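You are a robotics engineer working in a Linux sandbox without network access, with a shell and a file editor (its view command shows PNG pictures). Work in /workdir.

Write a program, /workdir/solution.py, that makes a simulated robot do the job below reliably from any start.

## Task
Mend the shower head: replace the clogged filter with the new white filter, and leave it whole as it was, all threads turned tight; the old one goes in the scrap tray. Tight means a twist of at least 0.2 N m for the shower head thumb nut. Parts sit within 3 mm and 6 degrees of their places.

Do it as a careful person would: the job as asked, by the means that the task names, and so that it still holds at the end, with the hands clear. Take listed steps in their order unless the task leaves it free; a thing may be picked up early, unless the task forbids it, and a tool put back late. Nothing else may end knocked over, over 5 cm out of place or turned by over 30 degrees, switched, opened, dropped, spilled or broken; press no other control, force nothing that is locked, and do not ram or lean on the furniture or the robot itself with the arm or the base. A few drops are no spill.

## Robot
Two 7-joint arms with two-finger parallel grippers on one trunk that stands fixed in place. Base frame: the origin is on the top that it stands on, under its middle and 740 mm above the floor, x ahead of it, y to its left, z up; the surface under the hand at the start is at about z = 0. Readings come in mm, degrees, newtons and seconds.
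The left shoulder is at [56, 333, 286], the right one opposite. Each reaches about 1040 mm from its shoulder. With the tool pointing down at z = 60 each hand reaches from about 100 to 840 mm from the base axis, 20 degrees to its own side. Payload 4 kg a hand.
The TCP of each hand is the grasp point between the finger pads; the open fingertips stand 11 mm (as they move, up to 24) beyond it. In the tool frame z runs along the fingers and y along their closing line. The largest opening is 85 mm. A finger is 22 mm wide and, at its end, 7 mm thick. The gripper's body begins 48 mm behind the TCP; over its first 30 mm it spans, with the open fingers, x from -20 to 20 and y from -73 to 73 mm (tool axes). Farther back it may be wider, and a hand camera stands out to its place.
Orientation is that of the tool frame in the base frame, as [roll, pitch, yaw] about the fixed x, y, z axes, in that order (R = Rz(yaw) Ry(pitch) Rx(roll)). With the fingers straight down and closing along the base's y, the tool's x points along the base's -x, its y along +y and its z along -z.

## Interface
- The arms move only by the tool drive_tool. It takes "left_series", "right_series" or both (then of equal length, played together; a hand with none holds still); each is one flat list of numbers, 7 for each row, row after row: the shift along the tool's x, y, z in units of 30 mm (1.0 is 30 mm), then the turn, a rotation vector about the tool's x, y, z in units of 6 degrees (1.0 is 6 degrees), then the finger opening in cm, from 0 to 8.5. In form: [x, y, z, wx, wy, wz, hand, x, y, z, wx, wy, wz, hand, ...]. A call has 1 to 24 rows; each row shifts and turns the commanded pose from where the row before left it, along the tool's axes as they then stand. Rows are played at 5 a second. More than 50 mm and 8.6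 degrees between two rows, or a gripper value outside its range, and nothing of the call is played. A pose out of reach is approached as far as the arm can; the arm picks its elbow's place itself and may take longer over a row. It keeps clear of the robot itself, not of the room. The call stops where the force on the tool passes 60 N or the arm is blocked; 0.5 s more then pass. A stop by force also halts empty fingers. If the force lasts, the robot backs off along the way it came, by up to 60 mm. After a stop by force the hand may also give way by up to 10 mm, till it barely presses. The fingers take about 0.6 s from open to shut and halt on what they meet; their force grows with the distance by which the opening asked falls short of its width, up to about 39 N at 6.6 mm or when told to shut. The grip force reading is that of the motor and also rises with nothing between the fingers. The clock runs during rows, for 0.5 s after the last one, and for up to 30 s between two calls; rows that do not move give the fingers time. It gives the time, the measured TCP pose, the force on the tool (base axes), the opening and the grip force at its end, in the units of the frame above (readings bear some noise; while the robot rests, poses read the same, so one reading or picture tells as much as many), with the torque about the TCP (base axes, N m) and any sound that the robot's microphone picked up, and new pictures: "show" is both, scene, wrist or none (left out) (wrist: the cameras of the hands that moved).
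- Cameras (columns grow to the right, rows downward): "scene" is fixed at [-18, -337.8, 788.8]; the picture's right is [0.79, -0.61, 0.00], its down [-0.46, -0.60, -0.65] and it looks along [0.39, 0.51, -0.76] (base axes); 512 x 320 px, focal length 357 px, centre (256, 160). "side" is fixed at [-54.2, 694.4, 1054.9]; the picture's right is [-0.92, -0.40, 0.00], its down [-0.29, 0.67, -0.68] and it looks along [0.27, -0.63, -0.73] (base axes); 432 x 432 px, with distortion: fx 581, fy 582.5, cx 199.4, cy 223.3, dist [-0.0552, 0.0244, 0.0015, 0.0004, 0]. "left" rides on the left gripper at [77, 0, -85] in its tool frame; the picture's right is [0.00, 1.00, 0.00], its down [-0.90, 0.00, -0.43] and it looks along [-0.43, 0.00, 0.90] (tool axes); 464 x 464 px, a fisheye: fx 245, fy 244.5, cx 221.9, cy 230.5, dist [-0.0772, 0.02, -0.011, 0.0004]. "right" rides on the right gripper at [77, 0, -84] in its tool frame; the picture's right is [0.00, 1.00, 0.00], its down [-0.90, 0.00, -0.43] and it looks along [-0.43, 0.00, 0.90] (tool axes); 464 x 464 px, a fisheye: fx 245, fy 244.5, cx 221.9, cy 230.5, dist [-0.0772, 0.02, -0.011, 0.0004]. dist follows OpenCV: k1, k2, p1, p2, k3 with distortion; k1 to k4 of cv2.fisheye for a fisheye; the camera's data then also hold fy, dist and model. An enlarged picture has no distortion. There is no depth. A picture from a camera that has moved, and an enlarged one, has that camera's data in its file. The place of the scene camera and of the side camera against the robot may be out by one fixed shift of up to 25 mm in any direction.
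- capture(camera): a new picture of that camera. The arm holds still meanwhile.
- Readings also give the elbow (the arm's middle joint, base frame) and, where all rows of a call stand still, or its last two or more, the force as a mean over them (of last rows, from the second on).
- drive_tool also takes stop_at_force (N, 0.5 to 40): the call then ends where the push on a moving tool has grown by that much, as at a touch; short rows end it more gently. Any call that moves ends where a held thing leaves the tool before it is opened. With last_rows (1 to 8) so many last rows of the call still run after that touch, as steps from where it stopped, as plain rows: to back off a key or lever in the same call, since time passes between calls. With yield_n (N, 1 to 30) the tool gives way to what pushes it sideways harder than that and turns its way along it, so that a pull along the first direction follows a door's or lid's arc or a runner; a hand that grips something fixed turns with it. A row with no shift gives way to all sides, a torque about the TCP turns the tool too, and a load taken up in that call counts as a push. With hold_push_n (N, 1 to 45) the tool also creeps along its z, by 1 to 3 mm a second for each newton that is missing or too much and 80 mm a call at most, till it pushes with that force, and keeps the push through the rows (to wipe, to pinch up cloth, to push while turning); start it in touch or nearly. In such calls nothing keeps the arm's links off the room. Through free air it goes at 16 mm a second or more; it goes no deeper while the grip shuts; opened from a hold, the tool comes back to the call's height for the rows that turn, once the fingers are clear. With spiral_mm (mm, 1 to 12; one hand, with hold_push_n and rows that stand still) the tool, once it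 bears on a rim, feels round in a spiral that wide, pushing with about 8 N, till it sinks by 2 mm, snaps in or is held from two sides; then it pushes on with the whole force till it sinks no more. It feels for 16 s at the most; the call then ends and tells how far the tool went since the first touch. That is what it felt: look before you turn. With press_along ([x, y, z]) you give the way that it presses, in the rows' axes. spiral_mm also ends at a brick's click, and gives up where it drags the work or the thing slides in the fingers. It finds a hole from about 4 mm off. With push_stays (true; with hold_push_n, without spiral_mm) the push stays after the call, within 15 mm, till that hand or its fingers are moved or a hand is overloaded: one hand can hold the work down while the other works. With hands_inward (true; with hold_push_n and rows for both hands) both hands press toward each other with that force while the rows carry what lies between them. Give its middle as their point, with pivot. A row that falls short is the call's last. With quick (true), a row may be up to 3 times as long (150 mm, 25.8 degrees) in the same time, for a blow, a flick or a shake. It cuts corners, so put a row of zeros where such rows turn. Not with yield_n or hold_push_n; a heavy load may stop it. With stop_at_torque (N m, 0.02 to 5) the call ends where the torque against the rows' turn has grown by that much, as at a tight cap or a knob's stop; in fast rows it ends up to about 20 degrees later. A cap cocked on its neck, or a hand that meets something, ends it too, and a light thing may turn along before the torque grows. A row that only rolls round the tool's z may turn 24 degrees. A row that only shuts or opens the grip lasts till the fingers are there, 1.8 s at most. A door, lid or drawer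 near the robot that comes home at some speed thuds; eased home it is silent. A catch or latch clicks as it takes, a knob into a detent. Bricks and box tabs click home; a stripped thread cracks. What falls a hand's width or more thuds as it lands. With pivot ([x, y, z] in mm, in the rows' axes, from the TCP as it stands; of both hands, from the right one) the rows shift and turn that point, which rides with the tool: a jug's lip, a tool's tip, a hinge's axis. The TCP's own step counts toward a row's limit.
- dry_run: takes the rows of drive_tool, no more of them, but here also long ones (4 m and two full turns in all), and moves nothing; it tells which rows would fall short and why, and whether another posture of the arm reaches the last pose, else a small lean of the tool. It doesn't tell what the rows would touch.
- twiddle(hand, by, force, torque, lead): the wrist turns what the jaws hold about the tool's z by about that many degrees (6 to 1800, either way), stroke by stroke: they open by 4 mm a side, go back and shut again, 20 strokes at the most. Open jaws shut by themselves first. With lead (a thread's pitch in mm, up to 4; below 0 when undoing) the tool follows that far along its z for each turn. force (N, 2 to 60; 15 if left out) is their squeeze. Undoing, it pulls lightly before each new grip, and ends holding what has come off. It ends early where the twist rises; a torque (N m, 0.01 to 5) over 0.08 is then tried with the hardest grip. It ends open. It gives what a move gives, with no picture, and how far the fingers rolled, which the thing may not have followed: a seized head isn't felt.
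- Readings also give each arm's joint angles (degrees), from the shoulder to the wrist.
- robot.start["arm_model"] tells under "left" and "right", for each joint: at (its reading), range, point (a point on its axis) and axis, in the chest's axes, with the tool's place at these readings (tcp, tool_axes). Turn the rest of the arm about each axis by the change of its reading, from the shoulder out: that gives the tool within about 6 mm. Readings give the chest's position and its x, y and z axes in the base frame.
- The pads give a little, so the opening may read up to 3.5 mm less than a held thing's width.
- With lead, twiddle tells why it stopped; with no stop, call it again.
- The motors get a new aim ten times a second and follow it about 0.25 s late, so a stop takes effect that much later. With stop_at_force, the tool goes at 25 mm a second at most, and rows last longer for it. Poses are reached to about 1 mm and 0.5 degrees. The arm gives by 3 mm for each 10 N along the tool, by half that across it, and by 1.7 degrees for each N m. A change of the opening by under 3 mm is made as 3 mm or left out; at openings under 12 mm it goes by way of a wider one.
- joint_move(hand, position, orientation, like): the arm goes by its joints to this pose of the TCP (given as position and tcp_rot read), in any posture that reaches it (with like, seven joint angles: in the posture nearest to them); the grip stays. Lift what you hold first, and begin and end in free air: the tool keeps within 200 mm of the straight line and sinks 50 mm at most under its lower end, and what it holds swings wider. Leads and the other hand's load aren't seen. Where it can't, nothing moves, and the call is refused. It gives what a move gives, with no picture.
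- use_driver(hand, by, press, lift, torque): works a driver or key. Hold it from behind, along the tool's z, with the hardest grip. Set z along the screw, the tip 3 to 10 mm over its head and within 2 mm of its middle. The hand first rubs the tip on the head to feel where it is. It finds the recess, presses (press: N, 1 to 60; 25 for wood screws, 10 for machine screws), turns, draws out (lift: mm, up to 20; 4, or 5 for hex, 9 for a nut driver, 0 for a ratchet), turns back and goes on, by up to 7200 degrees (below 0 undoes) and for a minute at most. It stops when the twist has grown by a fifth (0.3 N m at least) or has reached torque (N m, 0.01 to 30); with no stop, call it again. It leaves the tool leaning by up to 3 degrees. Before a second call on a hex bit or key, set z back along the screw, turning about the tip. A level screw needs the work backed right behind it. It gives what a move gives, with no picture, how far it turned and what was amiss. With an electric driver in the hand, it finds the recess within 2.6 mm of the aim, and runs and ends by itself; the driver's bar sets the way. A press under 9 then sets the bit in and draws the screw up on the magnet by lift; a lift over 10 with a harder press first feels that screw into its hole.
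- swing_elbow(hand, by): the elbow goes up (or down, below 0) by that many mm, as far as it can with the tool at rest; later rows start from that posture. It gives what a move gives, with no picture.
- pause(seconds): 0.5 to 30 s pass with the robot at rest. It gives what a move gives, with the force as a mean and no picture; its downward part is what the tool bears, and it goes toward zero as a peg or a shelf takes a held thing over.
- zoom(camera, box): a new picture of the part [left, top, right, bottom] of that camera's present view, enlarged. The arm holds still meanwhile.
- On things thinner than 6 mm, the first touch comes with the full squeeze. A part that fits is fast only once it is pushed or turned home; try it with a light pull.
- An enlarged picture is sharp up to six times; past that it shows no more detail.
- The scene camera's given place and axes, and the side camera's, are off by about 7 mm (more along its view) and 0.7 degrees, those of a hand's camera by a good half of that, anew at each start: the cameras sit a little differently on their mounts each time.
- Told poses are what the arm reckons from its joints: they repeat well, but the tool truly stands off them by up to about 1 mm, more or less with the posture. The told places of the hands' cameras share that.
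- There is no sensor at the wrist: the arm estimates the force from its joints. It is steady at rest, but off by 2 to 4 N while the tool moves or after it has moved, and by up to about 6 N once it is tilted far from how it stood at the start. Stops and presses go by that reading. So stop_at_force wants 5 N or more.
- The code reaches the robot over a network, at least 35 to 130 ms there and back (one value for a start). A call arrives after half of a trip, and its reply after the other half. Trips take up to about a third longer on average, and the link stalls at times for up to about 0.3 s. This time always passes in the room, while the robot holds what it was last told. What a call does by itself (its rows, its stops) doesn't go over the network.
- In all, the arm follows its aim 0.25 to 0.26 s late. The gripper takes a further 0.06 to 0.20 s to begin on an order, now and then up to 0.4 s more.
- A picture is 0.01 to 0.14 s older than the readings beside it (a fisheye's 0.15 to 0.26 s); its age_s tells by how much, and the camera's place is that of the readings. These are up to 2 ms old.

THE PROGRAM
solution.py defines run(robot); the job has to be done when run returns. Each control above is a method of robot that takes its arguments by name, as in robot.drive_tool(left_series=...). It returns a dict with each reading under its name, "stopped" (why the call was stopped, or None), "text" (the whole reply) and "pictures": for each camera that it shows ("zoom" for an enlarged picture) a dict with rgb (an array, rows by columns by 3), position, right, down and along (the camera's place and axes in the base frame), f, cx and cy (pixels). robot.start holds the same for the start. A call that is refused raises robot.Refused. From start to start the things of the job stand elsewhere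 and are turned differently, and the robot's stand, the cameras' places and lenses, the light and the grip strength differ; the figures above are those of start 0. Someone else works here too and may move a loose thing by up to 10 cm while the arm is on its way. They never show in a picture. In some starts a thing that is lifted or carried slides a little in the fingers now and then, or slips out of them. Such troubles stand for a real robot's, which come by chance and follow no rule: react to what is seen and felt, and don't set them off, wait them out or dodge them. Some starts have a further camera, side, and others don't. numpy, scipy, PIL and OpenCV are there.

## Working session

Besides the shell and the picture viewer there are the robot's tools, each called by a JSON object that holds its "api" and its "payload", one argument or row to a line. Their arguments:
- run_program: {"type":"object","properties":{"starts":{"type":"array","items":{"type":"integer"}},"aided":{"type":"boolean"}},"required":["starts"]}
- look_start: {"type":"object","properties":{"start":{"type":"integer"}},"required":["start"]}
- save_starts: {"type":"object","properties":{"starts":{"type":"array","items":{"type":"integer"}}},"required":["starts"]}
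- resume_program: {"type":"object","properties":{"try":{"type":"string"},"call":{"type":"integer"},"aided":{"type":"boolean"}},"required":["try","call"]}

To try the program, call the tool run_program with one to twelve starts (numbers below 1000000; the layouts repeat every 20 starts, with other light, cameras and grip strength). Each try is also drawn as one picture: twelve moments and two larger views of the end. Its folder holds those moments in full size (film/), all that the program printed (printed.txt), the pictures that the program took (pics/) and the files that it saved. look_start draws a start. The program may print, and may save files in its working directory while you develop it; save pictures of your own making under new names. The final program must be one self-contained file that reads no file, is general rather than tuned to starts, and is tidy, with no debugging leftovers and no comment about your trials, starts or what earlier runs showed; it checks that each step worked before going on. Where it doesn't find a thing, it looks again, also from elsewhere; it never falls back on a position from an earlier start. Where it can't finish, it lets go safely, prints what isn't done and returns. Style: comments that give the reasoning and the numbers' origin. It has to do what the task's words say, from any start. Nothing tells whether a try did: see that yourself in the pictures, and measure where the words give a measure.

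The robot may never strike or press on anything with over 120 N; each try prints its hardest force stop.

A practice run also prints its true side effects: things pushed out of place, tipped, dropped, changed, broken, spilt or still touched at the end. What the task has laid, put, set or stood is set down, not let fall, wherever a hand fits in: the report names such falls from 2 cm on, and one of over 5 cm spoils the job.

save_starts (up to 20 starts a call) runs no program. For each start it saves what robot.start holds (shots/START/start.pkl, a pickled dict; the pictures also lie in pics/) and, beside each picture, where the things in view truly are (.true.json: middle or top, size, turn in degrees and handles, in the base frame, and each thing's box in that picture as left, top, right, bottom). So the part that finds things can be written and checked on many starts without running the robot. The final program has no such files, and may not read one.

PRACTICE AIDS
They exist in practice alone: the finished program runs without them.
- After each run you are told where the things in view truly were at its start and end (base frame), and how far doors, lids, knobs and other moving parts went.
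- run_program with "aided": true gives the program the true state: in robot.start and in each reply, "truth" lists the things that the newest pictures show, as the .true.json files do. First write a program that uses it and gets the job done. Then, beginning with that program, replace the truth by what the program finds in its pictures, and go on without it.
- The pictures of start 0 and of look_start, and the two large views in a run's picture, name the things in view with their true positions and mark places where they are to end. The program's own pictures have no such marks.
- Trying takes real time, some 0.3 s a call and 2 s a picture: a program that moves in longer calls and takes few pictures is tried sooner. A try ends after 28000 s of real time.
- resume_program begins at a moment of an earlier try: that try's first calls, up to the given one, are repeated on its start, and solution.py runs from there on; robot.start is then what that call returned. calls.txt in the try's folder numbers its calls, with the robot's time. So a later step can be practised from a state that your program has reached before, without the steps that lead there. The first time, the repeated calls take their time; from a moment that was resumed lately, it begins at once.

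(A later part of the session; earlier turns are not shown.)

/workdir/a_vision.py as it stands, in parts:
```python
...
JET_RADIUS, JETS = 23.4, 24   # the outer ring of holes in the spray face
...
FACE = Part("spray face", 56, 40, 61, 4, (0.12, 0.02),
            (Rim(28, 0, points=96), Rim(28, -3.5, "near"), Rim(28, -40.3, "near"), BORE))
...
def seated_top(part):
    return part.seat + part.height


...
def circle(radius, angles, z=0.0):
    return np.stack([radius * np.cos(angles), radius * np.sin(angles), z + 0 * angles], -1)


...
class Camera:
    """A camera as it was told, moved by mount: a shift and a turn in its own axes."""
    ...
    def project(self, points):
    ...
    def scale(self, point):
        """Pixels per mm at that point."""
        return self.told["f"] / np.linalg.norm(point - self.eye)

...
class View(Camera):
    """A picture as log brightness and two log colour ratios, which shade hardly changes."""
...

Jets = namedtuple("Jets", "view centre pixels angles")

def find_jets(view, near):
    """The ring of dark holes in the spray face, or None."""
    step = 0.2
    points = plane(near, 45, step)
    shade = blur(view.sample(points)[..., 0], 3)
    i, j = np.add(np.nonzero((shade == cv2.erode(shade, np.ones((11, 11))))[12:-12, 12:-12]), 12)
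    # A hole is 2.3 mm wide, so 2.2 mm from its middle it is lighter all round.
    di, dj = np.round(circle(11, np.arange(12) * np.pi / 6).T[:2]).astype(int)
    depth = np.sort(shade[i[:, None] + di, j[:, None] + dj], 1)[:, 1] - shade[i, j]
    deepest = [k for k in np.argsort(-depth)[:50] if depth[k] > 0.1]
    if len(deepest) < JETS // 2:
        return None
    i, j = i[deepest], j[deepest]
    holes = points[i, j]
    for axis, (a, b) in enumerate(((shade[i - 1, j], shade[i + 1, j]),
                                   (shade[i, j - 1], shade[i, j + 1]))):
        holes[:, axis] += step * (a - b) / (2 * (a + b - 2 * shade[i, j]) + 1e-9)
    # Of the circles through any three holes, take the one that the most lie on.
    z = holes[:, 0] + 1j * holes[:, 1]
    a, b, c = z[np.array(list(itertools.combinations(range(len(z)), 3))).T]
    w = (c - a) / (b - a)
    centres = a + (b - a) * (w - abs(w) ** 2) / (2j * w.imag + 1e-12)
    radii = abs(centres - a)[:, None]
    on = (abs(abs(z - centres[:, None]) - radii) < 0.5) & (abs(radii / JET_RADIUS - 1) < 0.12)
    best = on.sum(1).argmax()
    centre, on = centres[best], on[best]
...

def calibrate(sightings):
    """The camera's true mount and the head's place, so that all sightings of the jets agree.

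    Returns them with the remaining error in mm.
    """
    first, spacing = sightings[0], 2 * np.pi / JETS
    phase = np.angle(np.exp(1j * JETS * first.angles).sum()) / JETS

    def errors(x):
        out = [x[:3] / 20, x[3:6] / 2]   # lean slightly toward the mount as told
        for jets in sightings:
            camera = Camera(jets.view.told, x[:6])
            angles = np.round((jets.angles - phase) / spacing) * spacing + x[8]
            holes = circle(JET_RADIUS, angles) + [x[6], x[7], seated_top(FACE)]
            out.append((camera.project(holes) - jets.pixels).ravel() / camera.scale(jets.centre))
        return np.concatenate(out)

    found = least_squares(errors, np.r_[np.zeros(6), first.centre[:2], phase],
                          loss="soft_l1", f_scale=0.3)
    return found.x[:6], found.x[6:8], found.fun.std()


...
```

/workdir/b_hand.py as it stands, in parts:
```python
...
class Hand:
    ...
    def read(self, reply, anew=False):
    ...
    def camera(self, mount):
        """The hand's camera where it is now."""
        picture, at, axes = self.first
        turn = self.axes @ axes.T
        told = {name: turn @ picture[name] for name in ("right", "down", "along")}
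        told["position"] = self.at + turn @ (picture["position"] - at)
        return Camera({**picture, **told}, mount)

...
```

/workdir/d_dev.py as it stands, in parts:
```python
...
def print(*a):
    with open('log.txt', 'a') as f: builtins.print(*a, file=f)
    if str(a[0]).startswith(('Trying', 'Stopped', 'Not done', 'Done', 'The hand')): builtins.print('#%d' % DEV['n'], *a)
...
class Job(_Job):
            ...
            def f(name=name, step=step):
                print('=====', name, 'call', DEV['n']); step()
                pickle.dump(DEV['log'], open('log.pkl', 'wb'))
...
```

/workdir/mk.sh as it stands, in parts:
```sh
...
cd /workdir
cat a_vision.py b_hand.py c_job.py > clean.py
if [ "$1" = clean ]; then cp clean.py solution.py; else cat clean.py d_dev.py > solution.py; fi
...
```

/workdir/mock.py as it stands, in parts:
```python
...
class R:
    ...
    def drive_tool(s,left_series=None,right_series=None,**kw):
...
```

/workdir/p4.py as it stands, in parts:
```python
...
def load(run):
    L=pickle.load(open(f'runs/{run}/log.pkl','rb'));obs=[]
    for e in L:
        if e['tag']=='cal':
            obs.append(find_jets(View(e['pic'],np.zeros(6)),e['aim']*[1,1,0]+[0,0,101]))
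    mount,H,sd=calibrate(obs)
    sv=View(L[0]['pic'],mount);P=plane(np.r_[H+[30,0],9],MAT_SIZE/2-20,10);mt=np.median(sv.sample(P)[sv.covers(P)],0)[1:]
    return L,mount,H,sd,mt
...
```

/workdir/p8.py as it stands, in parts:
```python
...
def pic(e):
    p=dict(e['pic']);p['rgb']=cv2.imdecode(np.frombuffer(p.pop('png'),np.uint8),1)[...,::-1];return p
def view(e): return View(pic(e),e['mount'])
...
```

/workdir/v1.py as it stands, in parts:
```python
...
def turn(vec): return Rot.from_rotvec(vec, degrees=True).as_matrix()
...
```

```bash
cd /workdir && for s in 2 6 7 8 10 11 13 15 16; do echo "== $s"; grep -n "tighten\|bears_twist" runs/011_start$s/log.txt | sed -E 's/aim \[[^]]*\]//; s/F \[[^]]*\]//; s/ +/ /g' | cut -c1-230 | head -34; done | head -230
```

```text
== 2
476: #404 t547 tighten>take_nut at [329.9, 110.1, 127.8] yaw 30 w 36.0 g 0 Mz 0.08 ['head pan, tilt: [-8.2, 59.6]'] 
478: #406 t568 fasten>tighten at [329.1, 109.6, 125.6] yaw 160 w 38.8 g 0 Mz 0.12 STOP the twist at the wrist rose to the torque asked for ['head pan, tilt: [-8.2, 59.6]', 'fingers rolled: 277.0', 'strokes: 3', 'stopped: the twist
479: #407 t571 bears_twist>take_nut at [328.3, 109.3, 125.9] yaw 62 w 36.0 g 0 Mz 0.00 ['left hand out of reach, approached as far as the arm can: row 6 (row 6: joint 6, 7 at its end (1 is at the shoulder); short by 1.0 mm and 10.
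481: #409 t574 tighten>bears_twist at [326.9, 109.3, 126.3] yaw 61 w 26.0 g 40 Mz 0.09 ['head pan, tilt: [-8.2, 59.6]'] 
482: #410 t575 tighten>bears_twist at [326.1, 109.4, 126.2] yaw 61 w 26.0 g 40 Mz 0.30 ['head pan, tilt: [-8.2, 59.6]'] 
483: #411 t576 tighten>bears_twist at [326.1, 109.4, 126.2] yaw 61 w 26.0 g 40 Mz 0.29 ['head pan, tilt: [-8.2, 59.6]'] 
484: #412 t577 tighten>bears_twist at [325.7, 109.5, 126.3] yaw 60 w 26.0 g 40 Mz 0.41 ['head pan, tilt: [-8.2, 59.6]'] 
485: #413 t580 tighten>bears_twist at [326.1, 109.5, 126.2] yaw 60 w 35.6 g 0 Mz 0.13 ['head pan, tilt: [-8.2, 59.6]'] 
486: #414 t581 tighten>release at [326.1, 109.5, 126.2] yaw 60 w 35.6 g 0 Mz 0.13 ['head pan, tilt: [-8.2, 59.6]'] 
487: #415 t582 tighten>release at [321.1, 109.2, 168.4] yaw 60 w 35.6 g 0 Mz -0.03 ['head pan, tilt: [-8.2, 59.6]'] 
620: #521 t789 tighten>take_nut at [330.2, 109.7, 127.9] yaw 30 w 35.6 g 0 Mz -0.01 ['head pan, tilt: [-8.2, 59.6]'] 
622: #523 t812 fasten>tighten at [329.8, 109.6, 127.7] yaw 140 w 40.0 g 0 Mz 0.01 STOP the twist at the wrist rose to the torque asked for ['head pan, tilt: [-8.2, 59.6]', 'fingers rolled: 277.0', 'strokes: 3', 'stopped: the twist
623: #524 t814 bears_twist>take_nut at [329.1, 109.8, 127.8] yaw 62 w 36.0 g 0 Mz 0.00 ['left hand out of reach, approached as far as the arm can: row 5 (row 5: joint 6, 7 at its end (1 is at the shoulder); short by 1.0 mm and 10.
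625: #526 t817 tighten>bears_twist at [327.5, 110.0, 127.9] yaw 61 w 26.4 g 40 Mz 0.07 ['head pan, tilt: [-8.2, 59.6]'] 
626: #527 t818 tighten>bears_twist at [326.4, 109.2, 128.0] yaw 61 w 26.4 g 40 Mz 0.14 ['head pan, tilt: [-8.2, 59.6]'] 
627: #528 t819 tighten>bears_twist at [326.0, 109.7, 128.0] yaw 60 w 26.4 g 39 Mz 0.11 ['head pan, tilt: [-8.2, 59.6]'] 
628: #529 t821 tighten>bears_twist at [324.7, 109.5, 128.1] yaw 60 w 26.0 g 39 Mz 0.05 ['head pan, tilt: [-8.2, 59.6]'] 
629: #530 t822 tighten>bears_twist at [324.2, 109.5, 128.1] yaw 60 w 26.0 g 40 Mz -0.08 ['head pan, tilt: [-8.2, 59.6]'] 
630: #531 t823 tighten>bears_twist at [323.9, 109.6, 128.0] yaw 59 w 26.0 g 40 Mz -0.13 ['head pan, tilt: [-8.2, 59.6]'] 
631: #532 t825 tighten>bears_twist at [324.4, 109.7, 128.0] yaw 59 w 35.6 g 0 Mz 0.05 ['head pan, tilt: [-8.2, 59.6]'] 
632: #533 t827 tighten>take_nut at [321.6, 109.4, 127.4] yaw 78 w 35.6 g 0 Mz -0.02 ['head pan, tilt: [-8.2, 59.6]'] 
634: #535 t851 fasten>tighten at [326.3, 108.9, 128.2] yaw -91 w 40.0 g 0 Mz 0.10 STOP the twist at the wrist rose to the torque asked for ['head pan, tilt: [-8.2, 59.6]', 'fingers rolled: 45.0', 'strokes: 2', 'stopped: the twist 
635: #536 t854 bears_twist>take_nut at [330.7, 109.6, 127.5] yaw 30 w 36.0 g 0 Mz -0.04 ['head pan, tilt: [-8.2, 59.6]'] 
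637: #538 t857 tighten>bears_twist at [330.6, 110.0, 127.4] yaw 22 w 26.8 g 40 Mz 0.26 ['head pan, tilt: [-8.2, 59.6]'] 
638: #539 t858 tighten>bears_twist at [330.5, 110.1, 127.4] yaw 20 w 26.8 g 40 Mz 0.38 ['head pan, tilt: [-8.2, 59.6]'] 
639: #540 t860 tighten>bears_twist at [330.5, 110.1, 127.3] yaw 19 w 35.6 g 0 Mz 0.04 ['head pan, tilt: [-8.2, 59.6]'] 
640: #541 t860 tighten>release at [330.5, 110.1, 127.3] yaw 19 w 35.6 g 0 Mz 0.04 ['head pan, tilt: [-8.2, 59.6]'] 
641: #542 t862 tighten>release at [330.1, 110.1, 170.4] yaw 19 w 35.6 g 0 Mz -0.05 ['head pan, tilt: [-8.2, 59.6]'] 
== 6
493: #418 t587 tighten>take_nut at [330.2, 160.8, 127.5] yaw 30 w 35.6 g 0 Mz 0.06 
495: #420 t602 fasten>tighten at [330.2, 160.9, 127.2] yaw 49 w 40.5 g 0 Mz 0.01 STOP the twist at the wrist rose to the torque asked for ['fingers rolled: 32.0', 'strokes: 2', 'stopped: the twist at the wrist rose to the torque a
496: #421 t604 bears_twist>take_nut at [329.6, 161.2, 127.1] yaw 30 w 36.5 g 0 Mz 0.01 
498: #423 t606 tighten>bears_twist at [330.1, 161.0, 127.2] yaw 21 w 26.5 g 38 Mz 0.27 
499: #424 t608 tighten>bears_twist at [330.1, 160.9, 127.3] yaw 19 w 26.5 g 38 Mz 0.13 
500: #425 t609 tighten>bears_twist at [330.2, 161.0, 127.3] yaw 17 w 25.9 g 37 Mz 0.17 
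501: #426 t610 tighten>bears_twist at [329.9, 160.8, 127.3] yaw 15 w 25.9 g 38 Mz 0.02 
502: #427 t611 tighten>bears_twist at [330.1, 161.1, 127.3] yaw 13 w 25.1 g 37 Mz 0.05 
503: #428 t612 tighten>bears_twist at [330.0, 161.2, 127.3] yaw 11 w 25.1 g 38 Mz 0.28 
504: #429 t614 tighten>bears_twist at [330.0, 161.2, 127.2] yaw 11 w 35.9 g 0 Mz 0.07 
505: #430 t616 tighten>take_nut at [329.6, 161.0, 127.7] yaw 30 w 35.9 g 0 Mz 0.11 
507: #432 t629 fasten>tighten at [330.1, 160.6, 127.9] yaw 7 w 40.0 g 0 Mz 0.04 STOP the twist at the wrist rose to the torque asked for ['fingers rolled: 11.0', 'strokes: 2', 'stopped: the twist at the wrist rose to the torque as
508: #433 t631 bears_twist>take_nut at [330.2, 161.6, 127.3] yaw 30 w 35.9 g 0 Mz 0.06 
510: #435 t634 tighten>bears_twist at [330.3, 160.9, 127.2] yaw 22 w 26.7 g 38 Mz 0.26 
511: #436 t635 tighten>bears_twist at [330.4, 161.4, 127.2] yaw 20 w 26.7 g 38 Mz 0.19 
512: #437 t636 tighten>bears_twist at [330.4, 161.2, 127.2] yaw 17 w 26.5 g 38 Mz 0.19 
513: #438 t638 tighten>bears_twist at [330.5, 161.1, 127.2] yaw 15 w 26.5 g 38 Mz 0.17 
514: #439 t639 tighten>bears_twist at [330.5, 161.0, 127.2] yaw 14 w 25.9 g 37 Mz 0.10 
515: #440 t640 tighten>bears_twist at [330.4, 161.4, 127.2] yaw 11 w 25.1 g 38 Mz 0.12 
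516: #441 t642 tighten>bears_twist at [330.4, 161.3, 127.2] yaw 11 w 35.9 g 0 Mz 0.16 
517: #442 t643 tighten>take_nut at [330.1, 161.0, 127.0] yaw 30 w 35.9 g 0 Mz 0.15 
519: #444 t656 fasten>tighten at [330.6, 160.6, 127.2] yaw 4 w 40.0 g 0 Mz 0.15 STOP the twist at the wrist rose to the torque asked for ['fingers rolled: 11.0', 'strokes: 2', 'stopped: the twist at the wrist rose to the torque as
520: #445 t658 bears_twist>take_nut at [330.1, 161.7, 127.3] yaw 30 w 35.9 g 0 Mz 0.11 
522: #447 t661 tighten>bears_twist at [330.1, 161.5, 127.4] yaw 21 w 26.7 g 38 Mz 0.27 
523: #448 t662 tighten>bears_twist at [330.3, 161.8, 127.4] yaw 19 w 26.7 g 38 Mz 0.33 
524: #449 t664 tighten>bears_twist at [330.4, 161.8, 127.4] yaw 17 w 26.7 g 38 Mz 0.21 
525: #450 t665 tighten>bears_twist at [329.8, 161.3, 127.4] yaw 15 w 26.5 g 37 Mz 0.18 
526: #451 t666 tighten>bears_twist at [329.8, 161.6, 127.4] yaw 13 w 25.9 g 38 Mz 0.23 
527: #452 t667 tighten>bears_twist at [330.0, 161.4, 127.4] yaw 11 w 25.9 g 37 Mz 0.07 
528: #453 t669 tighten>bears_twist at [330.0, 161.4, 127.4] yaw 11 w 35.9 g 0 Mz 0.07 
529: #454 t670 tighten>take_nut at [330.1, 161.6, 127.1] yaw 30 w 35.9 g 0 Mz 0.02 
531: #456 t685 fasten>tighten at [330.2, 161.4, 127.2] yaw -1 w 40.0 g 0 Mz 0.20 STOP the twist at the wrist rose to the torque asked for ['fingers rolled: 22.0', 'strokes: 2', 'stopped: the twist at the wrist rose to the torque a
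532: #457 t686 bears_twist>take_nut at [330.1, 160.8, 128.1] yaw 30 w 35.9 g 0 Mz 0.05 
534: #459 t690 tighten>bears_twist at [330.2, 160.8, 128.1] yaw 21 w 26.7 g 38 Mz 0.20 
== 7
507: #433 t625 tighten>take_nut at [329.1, 160.6, 127.3] yaw 30 w 36.0 g 0 Mz 0.22 
509: #435 t641 fasten>tighten at [329.2, 159.9, 127.2] yaw 24 w 38.2 g 0 Mz 0.19 STOP the twist at the wrist rose to the torque asked for ['fingers rolled: 55.0', 'strokes: 2', 'stopped: the twist at the wrist rose to the torque a
510: #436 t642 bears_twist>take_nut at [329.3, 159.9, 127.2] yaw 30 w 34.9 g 0 Mz 0.37 
512: #438 t646 tighten>bears_twist at [329.1, 160.3, 127.3] yaw 22 w 25.2 g 47 Mz 0.68 
513: #439 t647 tighten>bears_twist at [329.1, 160.4, 127.3] yaw 20 w 25.2 g 47 Mz 0.75 
514: #440 t648 tighten>bears_twist at [329.1, 160.3, 127.4] yaw 19 w 36.0 g 0 Mz 0.26 
515: #441 t649 tighten>release at [329.1, 160.4, 127.3] yaw 19 w 36.0 g 0 Mz 0.26 
516: #442 t651 tighten>release at [329.0, 160.4, 170.2] yaw 19 w 36.0 g 0 Mz 0.19 
== 8
492: #419 t558 tighten>take_nut at [330.3, 160.7, 127.9] yaw 30 w 36.4 g 0 Mz -0.04 
494: #421 t580 fasten>tighten at [329.5, 160.7, 126.1] yaw 103 w 39.6 g 0 Mz 0.04 STOP the twist at the wrist rose to the torque asked for ['fingers rolled: 272.0', 'strokes: 3', 'stopped: the twist at the wrist rose to the torque
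495: #422 t582 bears_twist>take_nut at [328.8, 160.4, 126.5] yaw 62 w 36.0 g 0 Mz 0.00 ['left hand out of reach, approached as far as the arm can: row 4 (row 4: joint 6, 7 at its end (1 is at the shoulder); short by 1.0 mm and 14.
497: #424 t585 tighten>bears_twist at [326.7, 159.7, 126.5] yaw 62 w 25.2 g 48 Mz -0.05 
498: #425 t586 tighten>bears_twist at [326.2, 160.1, 126.5] yaw 62 w 24.8 g 47 Mz 0.01 
499: #426 t587 tighten>bears_twist at [325.1, 160.1, 126.6] yaw 61 w 24.8 g 47 Mz 0.00 
500: #427 t589 tighten>bears_twist at [324.4, 159.9, 126.5] yaw 61 w 24.8 g 47 Mz 0.08 
501: #428 t590 tighten>bears_twist at [324.1, 159.9, 126.5] yaw 61 w 24.8 g 48 Mz 0.12 
502: #429 t591 tighten>bears_twist at [323.5, 159.8, 126.4] yaw 60 w 24.8 g 47 Mz 0.17 
503: #430 t593 tighten>bears_twist at [324.0, 159.8, 126.4] yaw 60 w 35.6 g 0 Mz 0.00 
504: #431 t595 tighten>take_nut at [321.2, 159.2, 125.8] yaw 79 w 35.6 g 1 Mz 0.08 
506: #433 t618 fasten>tighten at [325.4, 158.7, 125.3] yaw -129 w 39.6 g 0 Mz 0.11 STOP the twist at the wrist rose to the torque asked for ['fingers rolled: 21.0', 'strokes: 2', 'stopped: the twist at the wrist rose to the torque
507: #434 t620 bears_twist>take_nut at [329.7, 160.0, 127.8] yaw 30 w 35.6 g 0 Mz 0.03 
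509: #436 t623 tighten>bears_twist at [329.8, 160.2, 127.8] yaw 21 w 26.8 g 48 Mz 0.25 
510: #437 t625 tighten>bears_twist at [329.7, 160.3, 127.8] yaw 20 w 26.8 g 47 Mz 0.19 
511: #438 t626 tighten>bears_twist at [329.6, 160.3, 127.7] yaw 17 w 26.4 g 48 Mz 0.19 
512: #439 t627 tighten>bears_twist at [329.6, 160.4, 127.7] yaw 15 w 26.4 g 48 Mz 0.18 
513: #440 t628 tighten>bears_twist at [329.5, 160.4, 127.7] yaw 13 w 26.4 g 47 Mz 0.12 
514: #441 t629 tighten>bears_twist at [329.5, 160.3, 127.7] yaw 11 w 24.8 g 48 Mz -0.05 
515: #442 t631 tighten>bears_twist at [329.5, 160.3, 127.7] yaw 11 w 36.0 g 0 Mz 0.05 
516: #443 t632 tighten>take_nut at [329.5, 160.5, 127.8] yaw 30 w 36.0 g 0 Mz 0.03 
518: #445 t647 fasten>tighten at [330.2, 160.6, 128.0] yaw 45 w 40.0 g 0 Mz 0.01 STOP the twist at the wrist rose to the torque asked for ['fingers rolled: 41.0', 'strokes: 2', 'stopped: the twist at the wrist rose to the torque a
519: #446 t649 bears_twist>take_nut at [329.6, 161.0, 127.3] yaw 30 w 36.0 g 0 Mz 0.01 
521: #448 t652 tighten>bears_twist at [330.1, 160.9, 127.3] yaw 21 w 26.8 g 48 Mz 0.30 
522: #449 t653 tighten>bears_twist at [330.1, 160.9, 127.3] yaw 20 w 26.8 g 47 Mz 0.25 
523: #450 t654 tighten>bears_twist at [330.1, 160.8, 127.3] yaw 18 w 26.8 g 48 Mz 0.23 
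524: #451 t655 tighten>bears_twist at [330.1, 160.8, 127.2] yaw 15 w 26.8 g 48 Mz 0.27 
525: #452 t656 tighten>bears_twist at [330.2, 160.6, 127.4] yaw 14 w 26.8 g 48 Mz 0.28 
526: #453 t657 tighten>bears_twist at [330.1, 160.4, 127.4] yaw 11 w 26.4 g 48 Mz 0.17 
527: #454 t659 tighten>bears_twist at [330.1, 160.4, 127.4] yaw 11 w 36.4 g 0 Mz 0.09 
528: #455 t660 tighten>take_nut at [330.1, 160.4, 127.4] yaw 30 w 36.4 g 0 Mz 0.02 
530: #457 t675 fasten>tighten at [330.1, 160.9, 127.3] yaw -4 w 40.0 g 0 Mz 0.09 STOP the twist at the wrist rose to the torque asked for ['fingers rolled: 30.0', 'strokes: 2', 'stopped: the twist at the wrist rose to the torque a
531: #458 t676 bears_twist>take_nut at [329.5, 160.0, 127.2] yaw 30 w 36.0 g 0 Mz -0.02 
533: #460 t679 tighten>bears_twist at [330.0, 160.3, 127.3] yaw 22 w 26.8 g 48 Mz 0.40 
== 10
483: #411 t577 tighten>take_nut at [329.8, 209.4, 127.3] yaw 30 w 36.4 g 0 Mz 0.12 
485: #413 t608 fasten>tighten at [329.7, 209.4, 126.3] yaw -129 w 40.0 g 0 Mz 0.19 STOP the twist at the wrist rose to the torque asked for ['fingers rolled: 320.0', 'strokes: 4', 'stopped: the twist at the wrist rose to the torqu
486: #414 t612 bears_twist>take_nut at [329.8, 209.0, 127.0] yaw 30 w 36.1 g 0 Mz 0.07 
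488: #416 t615 tighten>bears_twist at [330.1, 209.3, 127.1] yaw 22 w 26.9 g 42 Mz 0.24 
489: #417 t616 tighten>bears_twist at [329.9, 209.3, 127.1] yaw 19 w 26.3 g 41 Mz 0.27 
490: #418 t617 tighten>bears_twist at [329.8, 209.3, 127.1] yaw 18 w 26.3 g 41 Mz 0.28 
491: #419 t619 tighten>bears_twist at [330.0, 209.4, 127.0] yaw 16 w 26.3 g 42 Mz 0.18 
492: #420 t620 tighten>bears_twist at [329.8, 209.4, 127.0] yaw 13 w 26.0 g 42 Mz 0.14 
493: #421 t621 tighten>bears_twist at [329.7, 209.4, 127.1] yaw 11 w 25.2 g 42 Mz 0.17 
494: #422 t623 tighten>bears_twist at [329.7, 209.4, 127.0] yaw 11 w 36.1 g 0 Mz 0.17 
495: #423 t624 tighten>take_nut at [330.1, 208.9, 127.3] yaw 30 w 36.1 g 0 Mz 0.11 
497: #425 t638 fasten>tighten at [329.6, 208.0, 127.2] yaw 4 w 40.0 g 0 Mz 0.19 STOP the twist at the wrist rose to the torque asked for ['fingers rolled: 11.0', 'strokes: 2', 'stopped: the twist at the wrist rose to the torque as
498: #426 t639 bears_twist>take_nut at [329.8, 209.7, 127.5] yaw 30 w 36.1 g 0 Mz 0.10 
500: #428 t643 tighten>bears_twist at [330.0, 210.0, 127.6] yaw 22 w 26.9 g 41 Mz 0.41 
501: #429 t644 tighten>bears_twist at [330.3, 210.2, 127.6] yaw 19 w 26.9 g 42 Mz 0.39 
502: #430 t645 tighten>bears_twist at [330.0, 210.0, 127.6] yaw 17 w 26.9 g 42 Mz 0.35 
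503: #431 t646 tighten>bears_twist at [330.3, 209.9, 127.9] yaw 15 w 26.3 g 42 Mz 0.33 
504: #432 t648 tighten>bears_twist at [330.3, 210.0, 127.9] yaw 13 w 26.3 g 42 Mz 0.27 
505: #433 t649 tighten>bears_twist at [330.3, 209.9, 127.9] yaw 11 w 26.3 g 42 Mz 0.24 
506: #434 t650 tighten>bears_twist at [330.3, 209.9, 127.9] yaw 11 w 36.1 g 0 Mz 0.20 
507: #435 t652 tighten>take_nut at [329.9, 209.6, 127.7] yaw 30 w 36.1 g 0 Mz 0.24 
509: #437 t666 fasten>tighten at [329.9, 209.7, 127.6] yaw 1 w 40.0 g 0 Mz 0.27 STOP the twist at the wrist rose to the torque asked for ['fingers rolled: 23.0', 'strokes: 2', 'stopped: the twist at the wrist rose to the torque as
510: #438 t668 bears_twist>take_nut at [330.1, 209.5, 127.5] yaw 30 w 36.1 g 0 Mz 0.12 
512: #440 t671 tighten>bears_twist at [330.3, 209.9, 127.5] yaw 22 w 26.9 g 42 Mz 0.43 
513: #441 t672 tighten>bears_twist at [329.9, 209.7, 127.5] yaw 20 w 26.9 g 41 Mz 0.38 
514: #442 t673 tighten>bears_twist at [329.8, 209.9, 127.4] yaw 18 w 26.9 g 42 Mz 0.32 
515: #443 t675 tighten>bears_twist at [330.0, 209.8, 127.4] yaw 16 w 26.9 g 42 Mz 0.37 
516: #444 t676 tighten>bears_twist at [330.0, 209.9, 127.4] yaw 14 w 26.9 g 42 Mz 0.37 
517: #445 t677 tighten>bears_twist at [330.1, 210.0, 127.4] yaw 12 w 26.3 g 42 Mz 0.35 
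518: #446 t679 tighten>bears_twist at [329.4, 209.3, 127.1] yaw 11 w 36.4 g 0 Mz 0.15 
519: #447 t680 tighten>take_nut at [329.9, 209.5, 127.6] yaw 30 w 36.4 g 0 Mz 0.18 
521: #449 t695 fasten>tighten at [330.0, 209.9, 127.3] yaw -3 w 40.0 g 0 Mz 0.06 STOP the twist at the wrist rose to the torque asked for ['fingers rolled: 30.0', 'strokes: 2', 'stopped: the twist at the wrist rose to the torque a
522: #450 t696 bears_twist>take_nut at [330.1, 209.2, 127.4] yaw 30 w 36.1 g 0 Mz 0.14 
524: #452 t699 tighten>bears_twist at [329.9, 209.7, 127.4] yaw 22 w 26.9 g 42 Mz 0.49 
== 11
470: #397 t527 tighten>take_nut at [330.7, 109.0, 127.4] yaw 30 w 36.0 g 0 Mz -0.05 
472: #399 t548 fasten>tighten at [330.0, 110.1, 125.3] yaw 145 w 37.6 g 0 Mz 0.01 STOP the twist at the wrist rose to the torque asked for ['fingers rolled: 271.0', 'strokes: 3', 'stopped: the twist at the wrist rose to the torque
473: #400 t550 bears_twist>take_nut at [327.4, 109.7, 124.6] yaw 61 w 37.6 g 0 Mz -0.04 ['left hand out of reach, approached as far as the arm can: row 5 (row 5: joint 6, 7 at its end (1 is at the shoulder); short by 2.0 mm and 8.
475: #402 t553 tighten>bears_twist at [326.5, 109.7, 125.4] yaw 61 w 25.2 g 44 Mz -0.03 
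476: #403 t554 tighten>bears_twist at [326.1, 109.9, 125.5] yaw 60 w 25.2 g 44 Mz -0.04 
477: #404 t556 tighten>bears_twist at [325.1, 109.9, 125.6] yaw 60 w 25.2 g 44 Mz -0.08 
478: #405 t557 tighten>bears_twist at [324.4, 109.5, 125.6] yaw 59 w 25.2 g 43 Mz -0.11 
479: #406 t558 tighten>bears_twist at [324.1, 109.7, 125.6] yaw 59 w 25.2 g 44 Mz -0.11 
480: #407 t559 tighten>bears_twist at [323.4, 110.1, 125.7] yaw 59 w 25.2 g 44 Mz -0.03 
481: #408 t561 tighten>bears_twist at [323.9, 110.1, 125.7] yaw 59 w 35.6 g 0 Mz -0.03 
482: #409 t563 tighten>take_nut at [320.4, 110.3, 125.6] yaw 78 w 36.0 g 0 Mz -0.12 
484: #411 t586 fasten>tighten at [325.2, 109.3, 125.7] yaw -129 w 39.6 g 0 Mz -0.04 STOP the twist at the wrist rose to the torque asked for ['fingers rolled: 22.0', 'strokes: 2', 'stopped: the twist at the wrist rose to the torqu
485: #412 t589 bears_twist>take_nut at [330.8, 109.2, 127.7] yaw 30 w 35.6 g 0 Mz -0.01 
487: #414 t592 tighten>bears_twist at [330.4, 109.4, 127.8] yaw 21 w 26.8 g 44 Mz 0.28 
488: #415 t593 tighten>bears_twist at [330.5, 109.6, 127.8] yaw 20 w 26.8 g 43 Mz 0.19 
489: #416 t594 tighten>bears_twist at [330.4, 109.5, 127.8] yaw 17 w 26.8 g 44 Mz 0.14 
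490: #417 t595 tighten>bears_twist at [330.4, 109.3, 127.8] yaw 15 w 26.5 g 44 Mz 0.09 
491: #418 t596 tighten>bears_twist at [330.7, 109.4, 127.8] yaw 13 w 26.5 g 44 Mz 0.09 
492: #419 t598 tighten>bears_twist at [330.4, 108.8, 127.9] yaw 11 w 25.9 g 44 Mz 0.09 
493: #420 t599 tighten>bears_twist at [330.4, 108.8, 127.9] yaw 11 w 36.0 g 0 Mz 0.09 
494: #421 t600 tighten>take_nut at [330.9, 109.2, 127.5] yaw 30 w 36.0 g 0 Mz 0.02 
496: #423 t615 fasten>tighten at [331.0, 109.5, 127.3] yaw -4 w 40.0 g 0 Mz 0.02 STOP the twist at the wrist rose to the torque asked for ['fingers rolled: 22.0', 'strokes: 2', 'stopped: the twist at the wrist rose to the torque a
497: #424 t616 bears_twist>take_nut at [330.6, 110.1, 127.3] yaw 30 w 36.0 g 0 Mz -0.10 
499: #426 t619 tighten>bears_twist at [330.4, 110.3, 127.3] yaw 22 w 26.8 g 44 Mz 0.32 
500: #427 t620 tighten>bears_twist at [330.6, 109.3, 128.2] yaw 21 w 36.4 g 0 Mz -0.01 
501: #428 t621 tighten>release at [330.6, 109.3, 128.2] yaw 21 w 36.4 g 0 Mz -0.02 
502: #429 t623 tighten>release at [330.6, 109.5, 170.3] yaw 21 w 36.4 g 0 Mz -0.04 
== 13
469: #400 t540 tighten>take_nut at [330.3, 158.8, 127.4] yaw 30 w 35.5 g 0 Mz -0.13 
471: #402 t584 fasten>tighten at [330.4, 159.8, 125.2] yaw -107 w 40.1 g 0 Mz -0.17 STOP the twist at the wrist rose to the torque asked for ['fingers rolled: 481.0', 'strokes: 5', 'stopped: the twist at the wrist rose to the torq
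472: #403 t586 bears_twist>take_nut at [330.6, 159.4, 127.4] yaw 30 w 36.0 g 0 Mz -0.24 
474: #405 t589 tighten>bears_twist at [330.8, 159.3, 127.5] yaw 22 w 25.7 g 41 Mz 0.48 
475: #406 t591 tighten>bears_twist at [330.9, 159.2, 127.5] yaw 21 w 36.5 g 0 Mz -0.09 
476: #407 t592 tighten>release at [330.9, 159.3, 127.4] yaw 21 w 36.5 g 0 Mz -0.09 
477: #408 t593 tighten>release at [330.8, 158.8, 170.3] yaw 21 w 36.5 g 0 Mz -0.13 
== 15
479: #408 t545 tighten>take_nut at [330.3, 108.8, 128.3] yaw 30 w 36.5 g 0 Mz -0.14 
481: #410 t566 fasten>tighten at [329.9, 109.7, 126.9] yaw 160 w 40.0 g 0 Mz -0.17 STOP the twist at the wrist rose to the torque asked for ['fingers rolled: 277.0', 'strokes: 3', 'stopped: the twist at the wrist rose to the torqu
482: #411 t569 bears_twist>take_nut at [329.8, 109.4, 127.3] yaw 62 w 36.0 g 0 Mz -0.19 ['left hand out of reach, approached as far as the arm can: row 6 (row 6: joint 6, 7 at its end (1 is at the shoulder); short by 1.0 mm and 10
484: #413 t572 tighten>bears_twist at [327.8, 109.6, 127.9] yaw 61 w 26.1 g 44 Mz -0.06 
485: #414 t573 tighten>bears_twist at [327.6, 109.5, 127.9] yaw 61 w 26.1 g 44 Mz 0.02 
486: #415 t574 tighten>bears_twist at [326.8, 109.3, 127.7] yaw 61 w 26.1 g 44 Mz 0.11 
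487: #416 t576 tighten>bears_twist at [326.5, 109.3, 127.7] yaw 61 w 26.1 g 44 Mz 0.19 
488: #417 t578 tighten>bears_twist at [326.8, 109.3, 127.7] yaw 60 w 36.0 g 0 Mz -0.13 
489: #418 t579 tighten>release at [326.8, 109.3, 127.7] yaw 60 w 36.0 g 0 Mz -0.14 
490: #419 t580 tighten>release at [321.4, 109.3, 169.4] yaw 60 w 36.0 g 0 Mz -0.47 
630: #531 t793 tighten>take_nut at [330.3, 109.0, 127.4] yaw 30 w 36.0 g 0 Mz -0.27 
632: #533 t813 fasten>tighten at [329.8, 110.1, 127.3] yaw -136 w 39.1 g 0 Mz -0.16 STOP the twist at the wrist rose to the torque asked for ['fingers rolled: 206.0', 'strokes: 3', 'stopped: the twist at the wrist rose to the torq
633: #534 t816 bears_twist>take_nut at [330.2, 108.7, 127.4] yaw 30 w 36.0 g 0 Mz -0.07 
635: #536 t819 tighten>bears_twist at [329.7, 109.7, 127.4] yaw 22 w 26.7 g 44 Mz 0.10 
636: #537 t820 tighten>bears_twist at [329.5, 109.8, 127.4] yaw 19 w 26.7 g 44 Mz 0.11 
637: #538 t821 tighten>bears_twist at [329.7, 109.4, 127.4] yaw 18 w 26.7 g 44 Mz 0.03 
638: #539 t822 tighten>bears_twist at [329.9, 109.7, 127.3] yaw 15 w 26.7 g 44 Mz 0.01 
639: #540 t823 tighten>bears_twist at [329.7, 109.7, 127.3] yaw 13 w 26.7 g 44 Mz -0.01 
640: #541 t825 tighten>bears_twist at [329.6, 109.6, 127.3] yaw 11 w 26.7 g 44 Mz -0.14 
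641: #542 t826 tighten>bears_twist at [329.6, 109.6, 127.3] yaw 11 w 36.5 g 0 Mz -0.25 
642: #543 t828 tighten>take_nut at [329.6, 109.2, 126.9] yaw 30 w 36.5 g 0 Mz -0.08 
644: #545 t842 fasten>tighten at [329.6, 109.3, 127.5] yaw -4 w 40.0 g 0 Mz -0.28 STOP the twist at the wrist rose to the torque asked for ['fingers rolled: 30.0', 'strokes: 2', 'stopped: the twist at the wrist rose to the torque 
645: #546 t844 bears_twist>take_nut at [329.9, 109.7, 127.8] yaw 30 w 36.0 g 0 Mz -0.13 
647: #548 t847 tighten>bears_twist at [330.1, 109.5, 127.9] yaw 22 w 26.7 g 44 Mz 0.27 
648: #549 t849 tighten>bears_twist at [330.3, 109.3, 128.0] yaw 21 w 35.7 g 0 Mz -0.09 
649: #550 t850 tighten>release at [330.3, 109.3, 128.0] yaw 21 w 35.7 g 0 Mz -0.10 
650: #551 t851 tighten>release at [329.8, 109.7, 170.3] yaw 21 w 35.7 g 0 Mz -0.21 
== 16
500: #427 t561 tighten>take_nut at [330.8, 161.3, 127.8] yaw 30 w 36.0 g 0 Mz -0.17 
502: #429 t594 fasten>tighten at [330.4, 161.5, 127.0] yaw -114 w 37.4 g 0 Mz -0.19 STOP the twist at the wrist rose to the torque asked for ['fingers rolled: 360.0', 'strokes: 4', 'stopped: the twist at the wrist rose to the torq
503: #430 t597 bears_twist>take_nut at [330.5, 160.8, 126.7] yaw 30 w 37.4 g 0 Mz -0.12 
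505: #432 t600 tighten>bears_twist at [330.5, 161.0, 126.7] yaw 21 w 25.2 g 50 Mz 0.00 
506: #433 t601 tighten>bears_twist at [330.5, 161.0, 126.7] yaw 21 w 35.7 g 0 Mz -0.03 
507: #434 t603 tighten>take_nut at [330.9, 161.1, 126.9] yaw 30 w 35.7 g 0 Mz -0.15 
509: #436 t616 fasten>tighten at [331.0, 161.0, 126.7] yaw 15 w 38.8 g 0 Mz 0.00 STOP the twist at the wrist rose to the torque asked for ['fingers rolled: 11.0', 'strokes: 2', 'stopped: the twist at the wrist rose to the torque a
510: #437 t617 bears_twist>take_nut at [330.9, 160.5, 127.7] yaw 30 w 36.0 g 0 Mz -0.06 
512: #439 t620 tighten>bears_twist at [330.6, 160.5, 127.8] yaw 21 w 24.8 g 50 Mz -0.20 
513: #440 t621 tighten>bears_twist at [330.6, 160.6, 127.8] yaw 19 w 24.8 g 50 Mz -0.18 
514: #441 t622 tighten>bears_twist at [330.6, 160.6, 127.8] yaw 17 w 24.8 g 49 Mz -0.13 
515: #442 t623 tighten>bears_twist at [330.7, 160.7, 127.7] yaw 16 w 24.8 g 50 Mz 0.18 
516: #443 t624 tighten>bears_twist at [330.9, 160.8, 127.7] yaw 14 w 25.2 g 50 Mz 0.36 
517: #444 t626 tighten>bears_twist at [330.9, 160.8, 127.7] yaw 13 w 36.0 g 0 Mz -0.10 
518: #445 t627 tighten>release at [330.9, 160.8, 127.7] yaw 13 w 36.0 g 0 Mz -0.10 
519: #446 t628 tighten>release at [330.8, 161.1, 169.9] yaw 13 w 36.0 g 0 Mz -0.06 
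```

```bash
cd /workdir && ls runs/011_start4 && cat runs/011_start4/printed.txt | cut -c1-600; ls runs/011_start2; cat runs/011_start2/printed.txt | cut -c1-900
```

```text
calls.txt
film
film.png
log.pkl
log.txt
pics
printed.txt
solution.py
#201 Trying the white filter again: it has been moved
#335 Trying the spray face again: stopped in row 8 (left hand): the held thing left the tool; the commanded pose is now the measured one
#379 Trying the spray face again: the spray face is not to be seen
#423 Trying the spray face again: the spray face is not to be seen
#467 Trying the spray face again: the spray face is not to be seen
#511 Trying the spray face again: the spray face is not to be seen
#555 Stopped: the spray face is not to be seen
#557 Not done: put on the spray face; screw the thumb nut tight; check the head and the tray
calls.txt
film
film.png
log.pkl
log.txt
pics
printed.txt
solution.py
#415 Trying the thumb nut again: the hand did not get there
#549 Done: the white filter is in, the nut is tight and the clogged filter is in the tray.
```

```bash
cd /workdir && mkdir -p old && cp a_vision.py b_hand.py c_job.py old/ && python3 - <<'EOF'
import re
s=open('a_vision.py').read()
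a=s.index('    # Of the circles through any three holes');b=s.index('def calibrate(')
s=s[:a]+'''    # Of the circles through any three holes, take the one with the most evenly spaced holes.
    z = holes[:, 0] + 1j * holes[:, 1]
    a, b, c = z[np.array(list(itertools.combinations(range(len(z)), 3))).T]
    w = (c - a) / (b - a)
    centres = a + (b - a) * (w - abs(w) ** 2) / (2j * w.imag + 1e-12)
    radii, spokes = abs(centres - a)[:, None], z - centres[:, None]
    on = (abs(abs(spokes) - radii) < 0.5) & (abs(radii / JET_RADIUS - 1) < 0.12)
    even = (on * np.exp(1j * JETS * np.angle(spokes))).sum(1)
    best = abs(even).argmax()
    if abs(even[best]) < 9:
        return None
    middle = np.array([centres[best].real, centres[best].imag, near[2]])
    return Jets(view, middle, view.project(holes[on[best]]), np.angle(spokes[best, on[best]]),
                np.angle(even[best]) / JETS)


def jet_misses(jets, camera, centre, phase, turn):
    """How far, in mm, the holes are seen from a true ring at centre that is turned by turn."""
    spacing = 2 * np.pi / JETS
    angles = np.round((jets.angles - phase) / spacing) * spacing + phase + turn
    pixels = camera.project(circle(JET_RADIUS, angles) + centre)
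    return (pixels - jets.pixels).ravel() / camera.scale(jets.centre)


def jets_level(jets):
    """The height of the spray face, from how large its ring of holes looks."""
    return least_squares(lambda x: jet_misses(jets, jets.view, x[:3], jets.phase, x[3]),
                         np.r_[jets.centre, 0], loss="soft_l1", f_scale=0.3).x[2]


'''+s[b:]
s=s.replace('"view centre pixels angles")','"view centre pixels angles phase")')
s=s.replace("    if len(deepest) < JETS // 2:\n","    if len(deepest) < 9:\n")
a=s.index('    first, spacing = sightings[0]');b=s.index('    return found.x[:6]')
s=s[:a]+'''    first = sightings[0]

    def errors(x):
        out = [x[:3] / 20, x[3:6] / 2]   # lean slightly toward the mount as told
        centre = np.r_[x[6:8], seated_top(FACE)]
        out += [jet_misses(jets, Camera(jets.view.told, x[:6]), centre, first.phase, x[8])
                for jets in sightings]
        return np.concatenate(out)

    found = least_squares(errors, np.r_[np.zeros(6), first.centre[:2], 0],
                          loss="soft_l1", f_scale=0.3)
'''+s[b:]
open('a_vision.py','w').write(s)
EOF
cat > p12.py <<'EOF'
from p8 import *
import time
out={};cal=[];false=0;tot=0
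for d in sorted(glob.glob('runs/01[01]*')):
    L=pickle.load(open(d+'/log.pkl','rb'))
    for e in L:
        if 'unscrew' in e['tag'] and e['fits'] and e['fits'][0][0]=='spray face':
            t=[t for t in e['truth'] if 'spray' in t['name']]
            j=find_jets(view(e),np.r_[e['head'],105])
            tz=np.mean(t[0]['foot_top_z'])+20
            out.setdefault(d[5:],[]).append('%.1f>%s'%(tz,'None' if j is None else '%.1f(%d)'%(jets_level(j),len(j.angles))))
    H=L[-1]['head']
    S=[find_jets(View(pic(e),np.zeros(6)),np.r_[H,101]) for e in L if e['tag'][-2]=='look' and e['tag'][-3] in('calibrate_on','find_head')]
    print(d,[s and len(s.angles) for s in S],calibrate([s for s in S if s]),L[-1]['mount'],H)
    for e in L[::7]:
        if e['fits'] and e['fits'][0][0] in('filter','swirl wheel','flow limiter','plate'):
            tot+=1
            j=find_jets(view(e),e['fits'][0][1][:3])
            if j: false+=1;print('false',e['n'],e['fits'][0][0],len(j.angles))
print(false,tot)
for k,v in out.items(): print(k,*v[:12])
EOF
time python3 p12.py
```

```text
Traceback (most recent call last):
  File "/workdir/p12.py", line 14, in <module>
    print(d,[s and len(s.angles) for s in S],calibrate([s for s in S if s]),L[-1]['mount'],H)
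                                             ~~~~~~~~~^^^^^^^^^^^^^^^^^^^^^
  File "/workdir/a_vision.py", line 240, in calibrate
    first = sightings[0]
            ~~~~~~~~~^^^
IndexError: list index out of range

real	0m0.545s
user	0m0.585s
sys	0m0.090s
```

```bash
cd /workdir && python3 -c "
from p8 import *
L=pickle.load(open('runs/011_start2/log.pkl','rb'))
for e in L[:12]: print(e['n'],e['tag'])
"; sed -i "s/if e\['tag'\]\[-2\]=='look' and e\['tag'\]\[-3\] in('calibrate_on','find_head')/if e['tag'][-1]=='look' and e['tag'][-2] in('calibrate_on','find_head')/" p12.py; time python3 p12.py
```

```text
5 ['prepare', 'find_head', 'surveys', 'capture']
6 ['f', 'prepare', 'find_head', 'look']
8 ['prepare', 'find_head', 'calibrate_on', 'look']
11 ['prepare', 'find_head', 'calibrate_on', 'look']
14 ['prepare', 'find_head', 'calibrate_on', 'look']
17 ['prepare', 'find_head', 'calibrate_on', 'look']
20 ['prepare', 'find_head', 'calibrate_on', 'look']
22 ['locate_tray', 'views', 'surveys', 'capture']
24 ['locate', 'guesses', 'surveys', 'capture']
26 ['prepare', 'locate', 'see', 'look']
28 ['fetch', 'locate', 'see', 'look']
30 ['bring', 'fetch', 'see', 'look']
runs/010_start0 [24, 24, 24, 24, 22, 21] (array([ 4.09, -3.24, -1.85, -0.11, -0.2 , -0.29]), array([330.88, 109.63]), np.float64(0.13128680362078418)) [ 4.09 -3.24 -1.84 -0.11 -0.2  -0.29] [330.88 109.63]
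runs/010_start1 [19, 24, 24, 24, 24, 23] (array([-1.24,  3.29, -2.78,  0.33,  0.08,  0.02]), array([329.74, 209.49]), np.float64(0.2321605177682447)) [-1.24  3.3  -2.76  0.33  0.08  0.01] [329.75 209.49]
runs/010_start19 [20, 24, 24, 24, 24, 24] (array([-2.5 ,  2.31, -8.63, -0.17, -0.  , -0.4 ]), array([330.32, 259.25]), np.float64(0.2581116652119405)) [-2.5   2.3  -8.63 -0.17 -0.   -0.4 ] [330.32 259.25]
runs/010_start3 [24, 24, 23, 22, 23, 21] (array([ 4.04, -3.16, -0.45,  0.33, -0.09,  0.01]), array([330.36, 160.45]), np.float64(0.14913536108416717)) [ 4.04 -3.16 -0.43  0.33 -0.09  0.  ] [330.36 160.45]
runs/010_start5 [24, 24, 24, 24, 24, 21] (array([-2.59,  1.49,  0.53,  0.03,  0.12, -0.03]), array([280.06, 159.52]), np.float64(0.15524500638138092)) [-2.6   1.49  0.54  0.03  0.12 -0.04] [280.06 159.52]
runs/010_start9 [24, 24, 24, 23, 24, 21] (array([-0.52, -2.62,  5.89, -0.17,  0.26, -0.22]), array([279.37, 109.98]), np.float64(0.14010666773902397)) [-0.52 -2.63  5.88 -0.18  0.26 -0.22] [279.37 109.97]
runs/011_start10 [24, 24, 24, 24, 24, 21] (array([-4.6 ,  2.28, -0.75, -0.11, -0.2 , -1.25]), array([329.73, 209.16]), np.float64(0.13077771646887357)) [-4.6   2.28 -0.74 -0.1  -0.2  -1.26] [329.73 209.16]
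runs/011_start11 [24, 24, 24, 24, 23, 21] (array([-1.12, -2.53, -3.03, -0.08,  0.09,  0.2 ]), array([330.75, 109.54]), np.float64(0.20445574617304435)) [-1.12 -2.53 -3.03 -0.08  0.09  0.2 ] [330.75 109.54]
runs/011_start12 [24, 24, 24, 23, 24, 21] (array([-1.34, -1.41,  3.55,  0.32,  0.27, -0.45]), array([330.19, 159.6 ]), np.float64(0.14366519122334434)) [-1.34 -1.41  3.56  0.32  0.27 -0.45] [330.19 159.6 ]
runs/011_start13 [24, 24, 24, 24, 24, 21] (array([ 3.68,  2.53,  1.97, -0.03, -0.02, -0.21]), array([331.  , 159.04]), np.float64(0.0947581991805451)) [ 3.68  2.53  1.97 -0.03 -0.02 -0.21] [331.   159.04]
runs/011_start14 [24, 24, 24, 24, 24, 21] (array([-2.89, -1.63, -5.94, -0.29, -0.03,  0.48]), array([280.33, 110.37]), np.float64(0.14652970326756856)) [-2.88 -1.63 -5.94 -0.29 -0.03  0.48] [280.34 110.37]
runs/011_start15 [24, 24, 24, 23, 24, 21] (array([ 0.68, -2.18,  1.84,  0.09, -0.14, -0.11]), array([330.22, 109.2 ]), np.float64(0.15848268111984576)) [ 0.68 -2.18  1.84  0.09 -0.14 -0.11] [330.22 109.2 ]
runs/011_start16 [24, 24, 24, 24, 23, 21] (array([-1.46, -3.44, -0.29, -0.28,  0.26,  0.02]), array([330.76, 160.98]), np.float64(0.23992898319119296)) [-1.46 -3.45 -0.28 -0.28  0.26  0.02] [330.76 160.98]
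runs/011_start2 [24, 24, 24, 24, 22, 21] (array([ 0.29, -3.66,  1.47, -0.75, -0.59, -0.05]), array([330.21, 109.95]), np.float64(0.1566240567452584)) [ 0.28 -3.67  1.46 -0.75 -0.59 -0.05] [330.21 109.95]
runs/011_start4 [24, 24, 24, 24, 24, 21] (array([-0.12, -1.06, -1.22,  0.05,  0.15, -1.02]), array([329.88, 159.05]), np.float64(0.11822691757279366)) [-0.12 -1.06 -1.22  0.05  0.15 -1.02] [329.88 159.05]
runs/011_start6 [24, 24, 24, 22, 24, 21] (array([-3.37, -1.94,  5.19,  0.41,  0.32, -0.6 ]), array([330.1 , 161.22]), np.float64(0.1924255472786538)) [-3.36 -1.94  5.2   0.42  0.32 -0.6 ] [330.1  161.22]
runs/011_start7 [24, 24, 24, 23, 24, 21] (array([-1.57, -1.16,  3.68, -0.02,  0.25,  0.05]), array([329.34, 160.15]), np.float64(0.14405895813028796)) [-1.57 -1.16  3.69 -0.03  0.25  0.04] [329.34 160.15]
runs/011_start8 [24, 24, 24, 24, 24, 23] (array([ 3.35,  4.94, -1.14,  0.54,  0.04, -0.07]), array([329.76, 160.68]), np.float64(0.1157137032974034)) [ 3.35  4.93 -1.14  0.54  0.04 -0.07] [329.76 160.68]
0 56
010_start0 101.0>100.8(13) 101.0>101.0(14) 101.0>100.7(14) 101.0>100.9(13) 101.0>100.5(13) 101.0>100.7(14)
010_start1 101.0>102.1(15) 101.0>102.1(14) 101.0>101.8(14) 101.0>101.7(13) 101.0>101.9(14)
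010_start19 101.0>100.8(14) 101.0>100.5(14) 101.0>100.7(15) 101.0>100.8(15) 101.0>100.9(15) 101.0>100.4(14)
010_start3 101.0>100.4(14) 106.5>105.6(14) 101.0>100.3(14) 101.0>100.2(13) 107.0>105.7(14)
010_start5 101.0>101.1(15)
010_start9 101.0>100.6(14) 101.0>100.6(13) 101.0>100.6(14)
011_start10 105.5>105.6(13) 107.5>107.8(13) 101.0>101.3(14)
011_start11 106.0>105.9(13) 106.5>106.5(13) 106.5>106.4(13) 101.0>101.6(13)
011_start12 106.5>106.0(13)
011_start13 106.0>105.5(13) 101.0>100.9(14)
011_start14 106.0>106.2(13) 106.5>106.0(13) 101.0>100.8(13) 106.5>106.8(13)
011_start15 106.5>106.3(13) 106.0>105.6(13) 101.0>101.2(14) 106.5>106.1(14) 106.0>105.9(13) 101.0>101.3(14)
011_start16 107.0>106.6(13) 107.5>106.9(13) 106.5>105.3(13) 101.0>100.6(14)
011_start2 107.0>106.8(13) 108.0>107.1(13) 101.0>100.7(13) 107.5>107.1(14) 106.5>105.7(13) 101.0>100.8(14)
011_start4 105.5>105.9(13) 105.5>105.7(13) 101.0>101.0(14)
011_start6 105.5>105.9(13) 105.5>105.9(13) 107.5>108.0(13) 101.0>101.5(13) 105.5>105.8(13) 106.0>106.3(13) 105.5>105.7(13) 101.0>101.5(14)
011_start7 106.0>105.7(13) 105.5>105.4(13) 105.5>106.1(13) 105.5>105.9(13) 101.0>101.5(14)
011_start8 106.0>105.9(12) 106.0>105.9(12) 105.5>105.0(12) 101.0>101.2(15)
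real	0m5.601s
user	0m5.652s
sys	0m0.315s
```

```bash
cd /workdir && sed -n 438,448p runs/011_start16/calls.txt | cut -c1-150; cat > solution.py <<'EOF'
import numpy as np
def run(robot):
    def go(turn,w,n=2):
        r=robot.drive_tool(left_series=[0,0,0,0,0,turn/6,w]+[0,0,0,0,0,0,w]*(n-1))
        extra=[l for l in r['text'].split('\n') if l and not l.startswith(('left_','right_','chest','clock','left joints','right joints','head pan'))]
        print('yaw %.1f w %.1f g %.0f Mz %.2f z %.1f'%(r['left_tcp_rot'][2],r['left_width'],r['left_grip_force'],r['left_moment'][2],r['left_position'][2]),r['stopped'] or '',extra or '')
        return r
    go(0,1.4)
    for k in range(30):
        go(2,1.4)
        if k%6==5: go(0,3.6,3);go(0,1.4)
    go(0,3.6,3)
EOF
```

```text
438 618.1 s drive_tool
439 619.7 s drive_tool
440 620.8 s drive_tool
441 622.0 s drive_tool
442 623.1 s drive_tool
443 624.3 s drive_tool
444 626.0 s drive_tool
445 627.0 s drive_tool
446 628.3 s drive_tool
447 629.5 s drive_tool
448 629.5 s zoom
```

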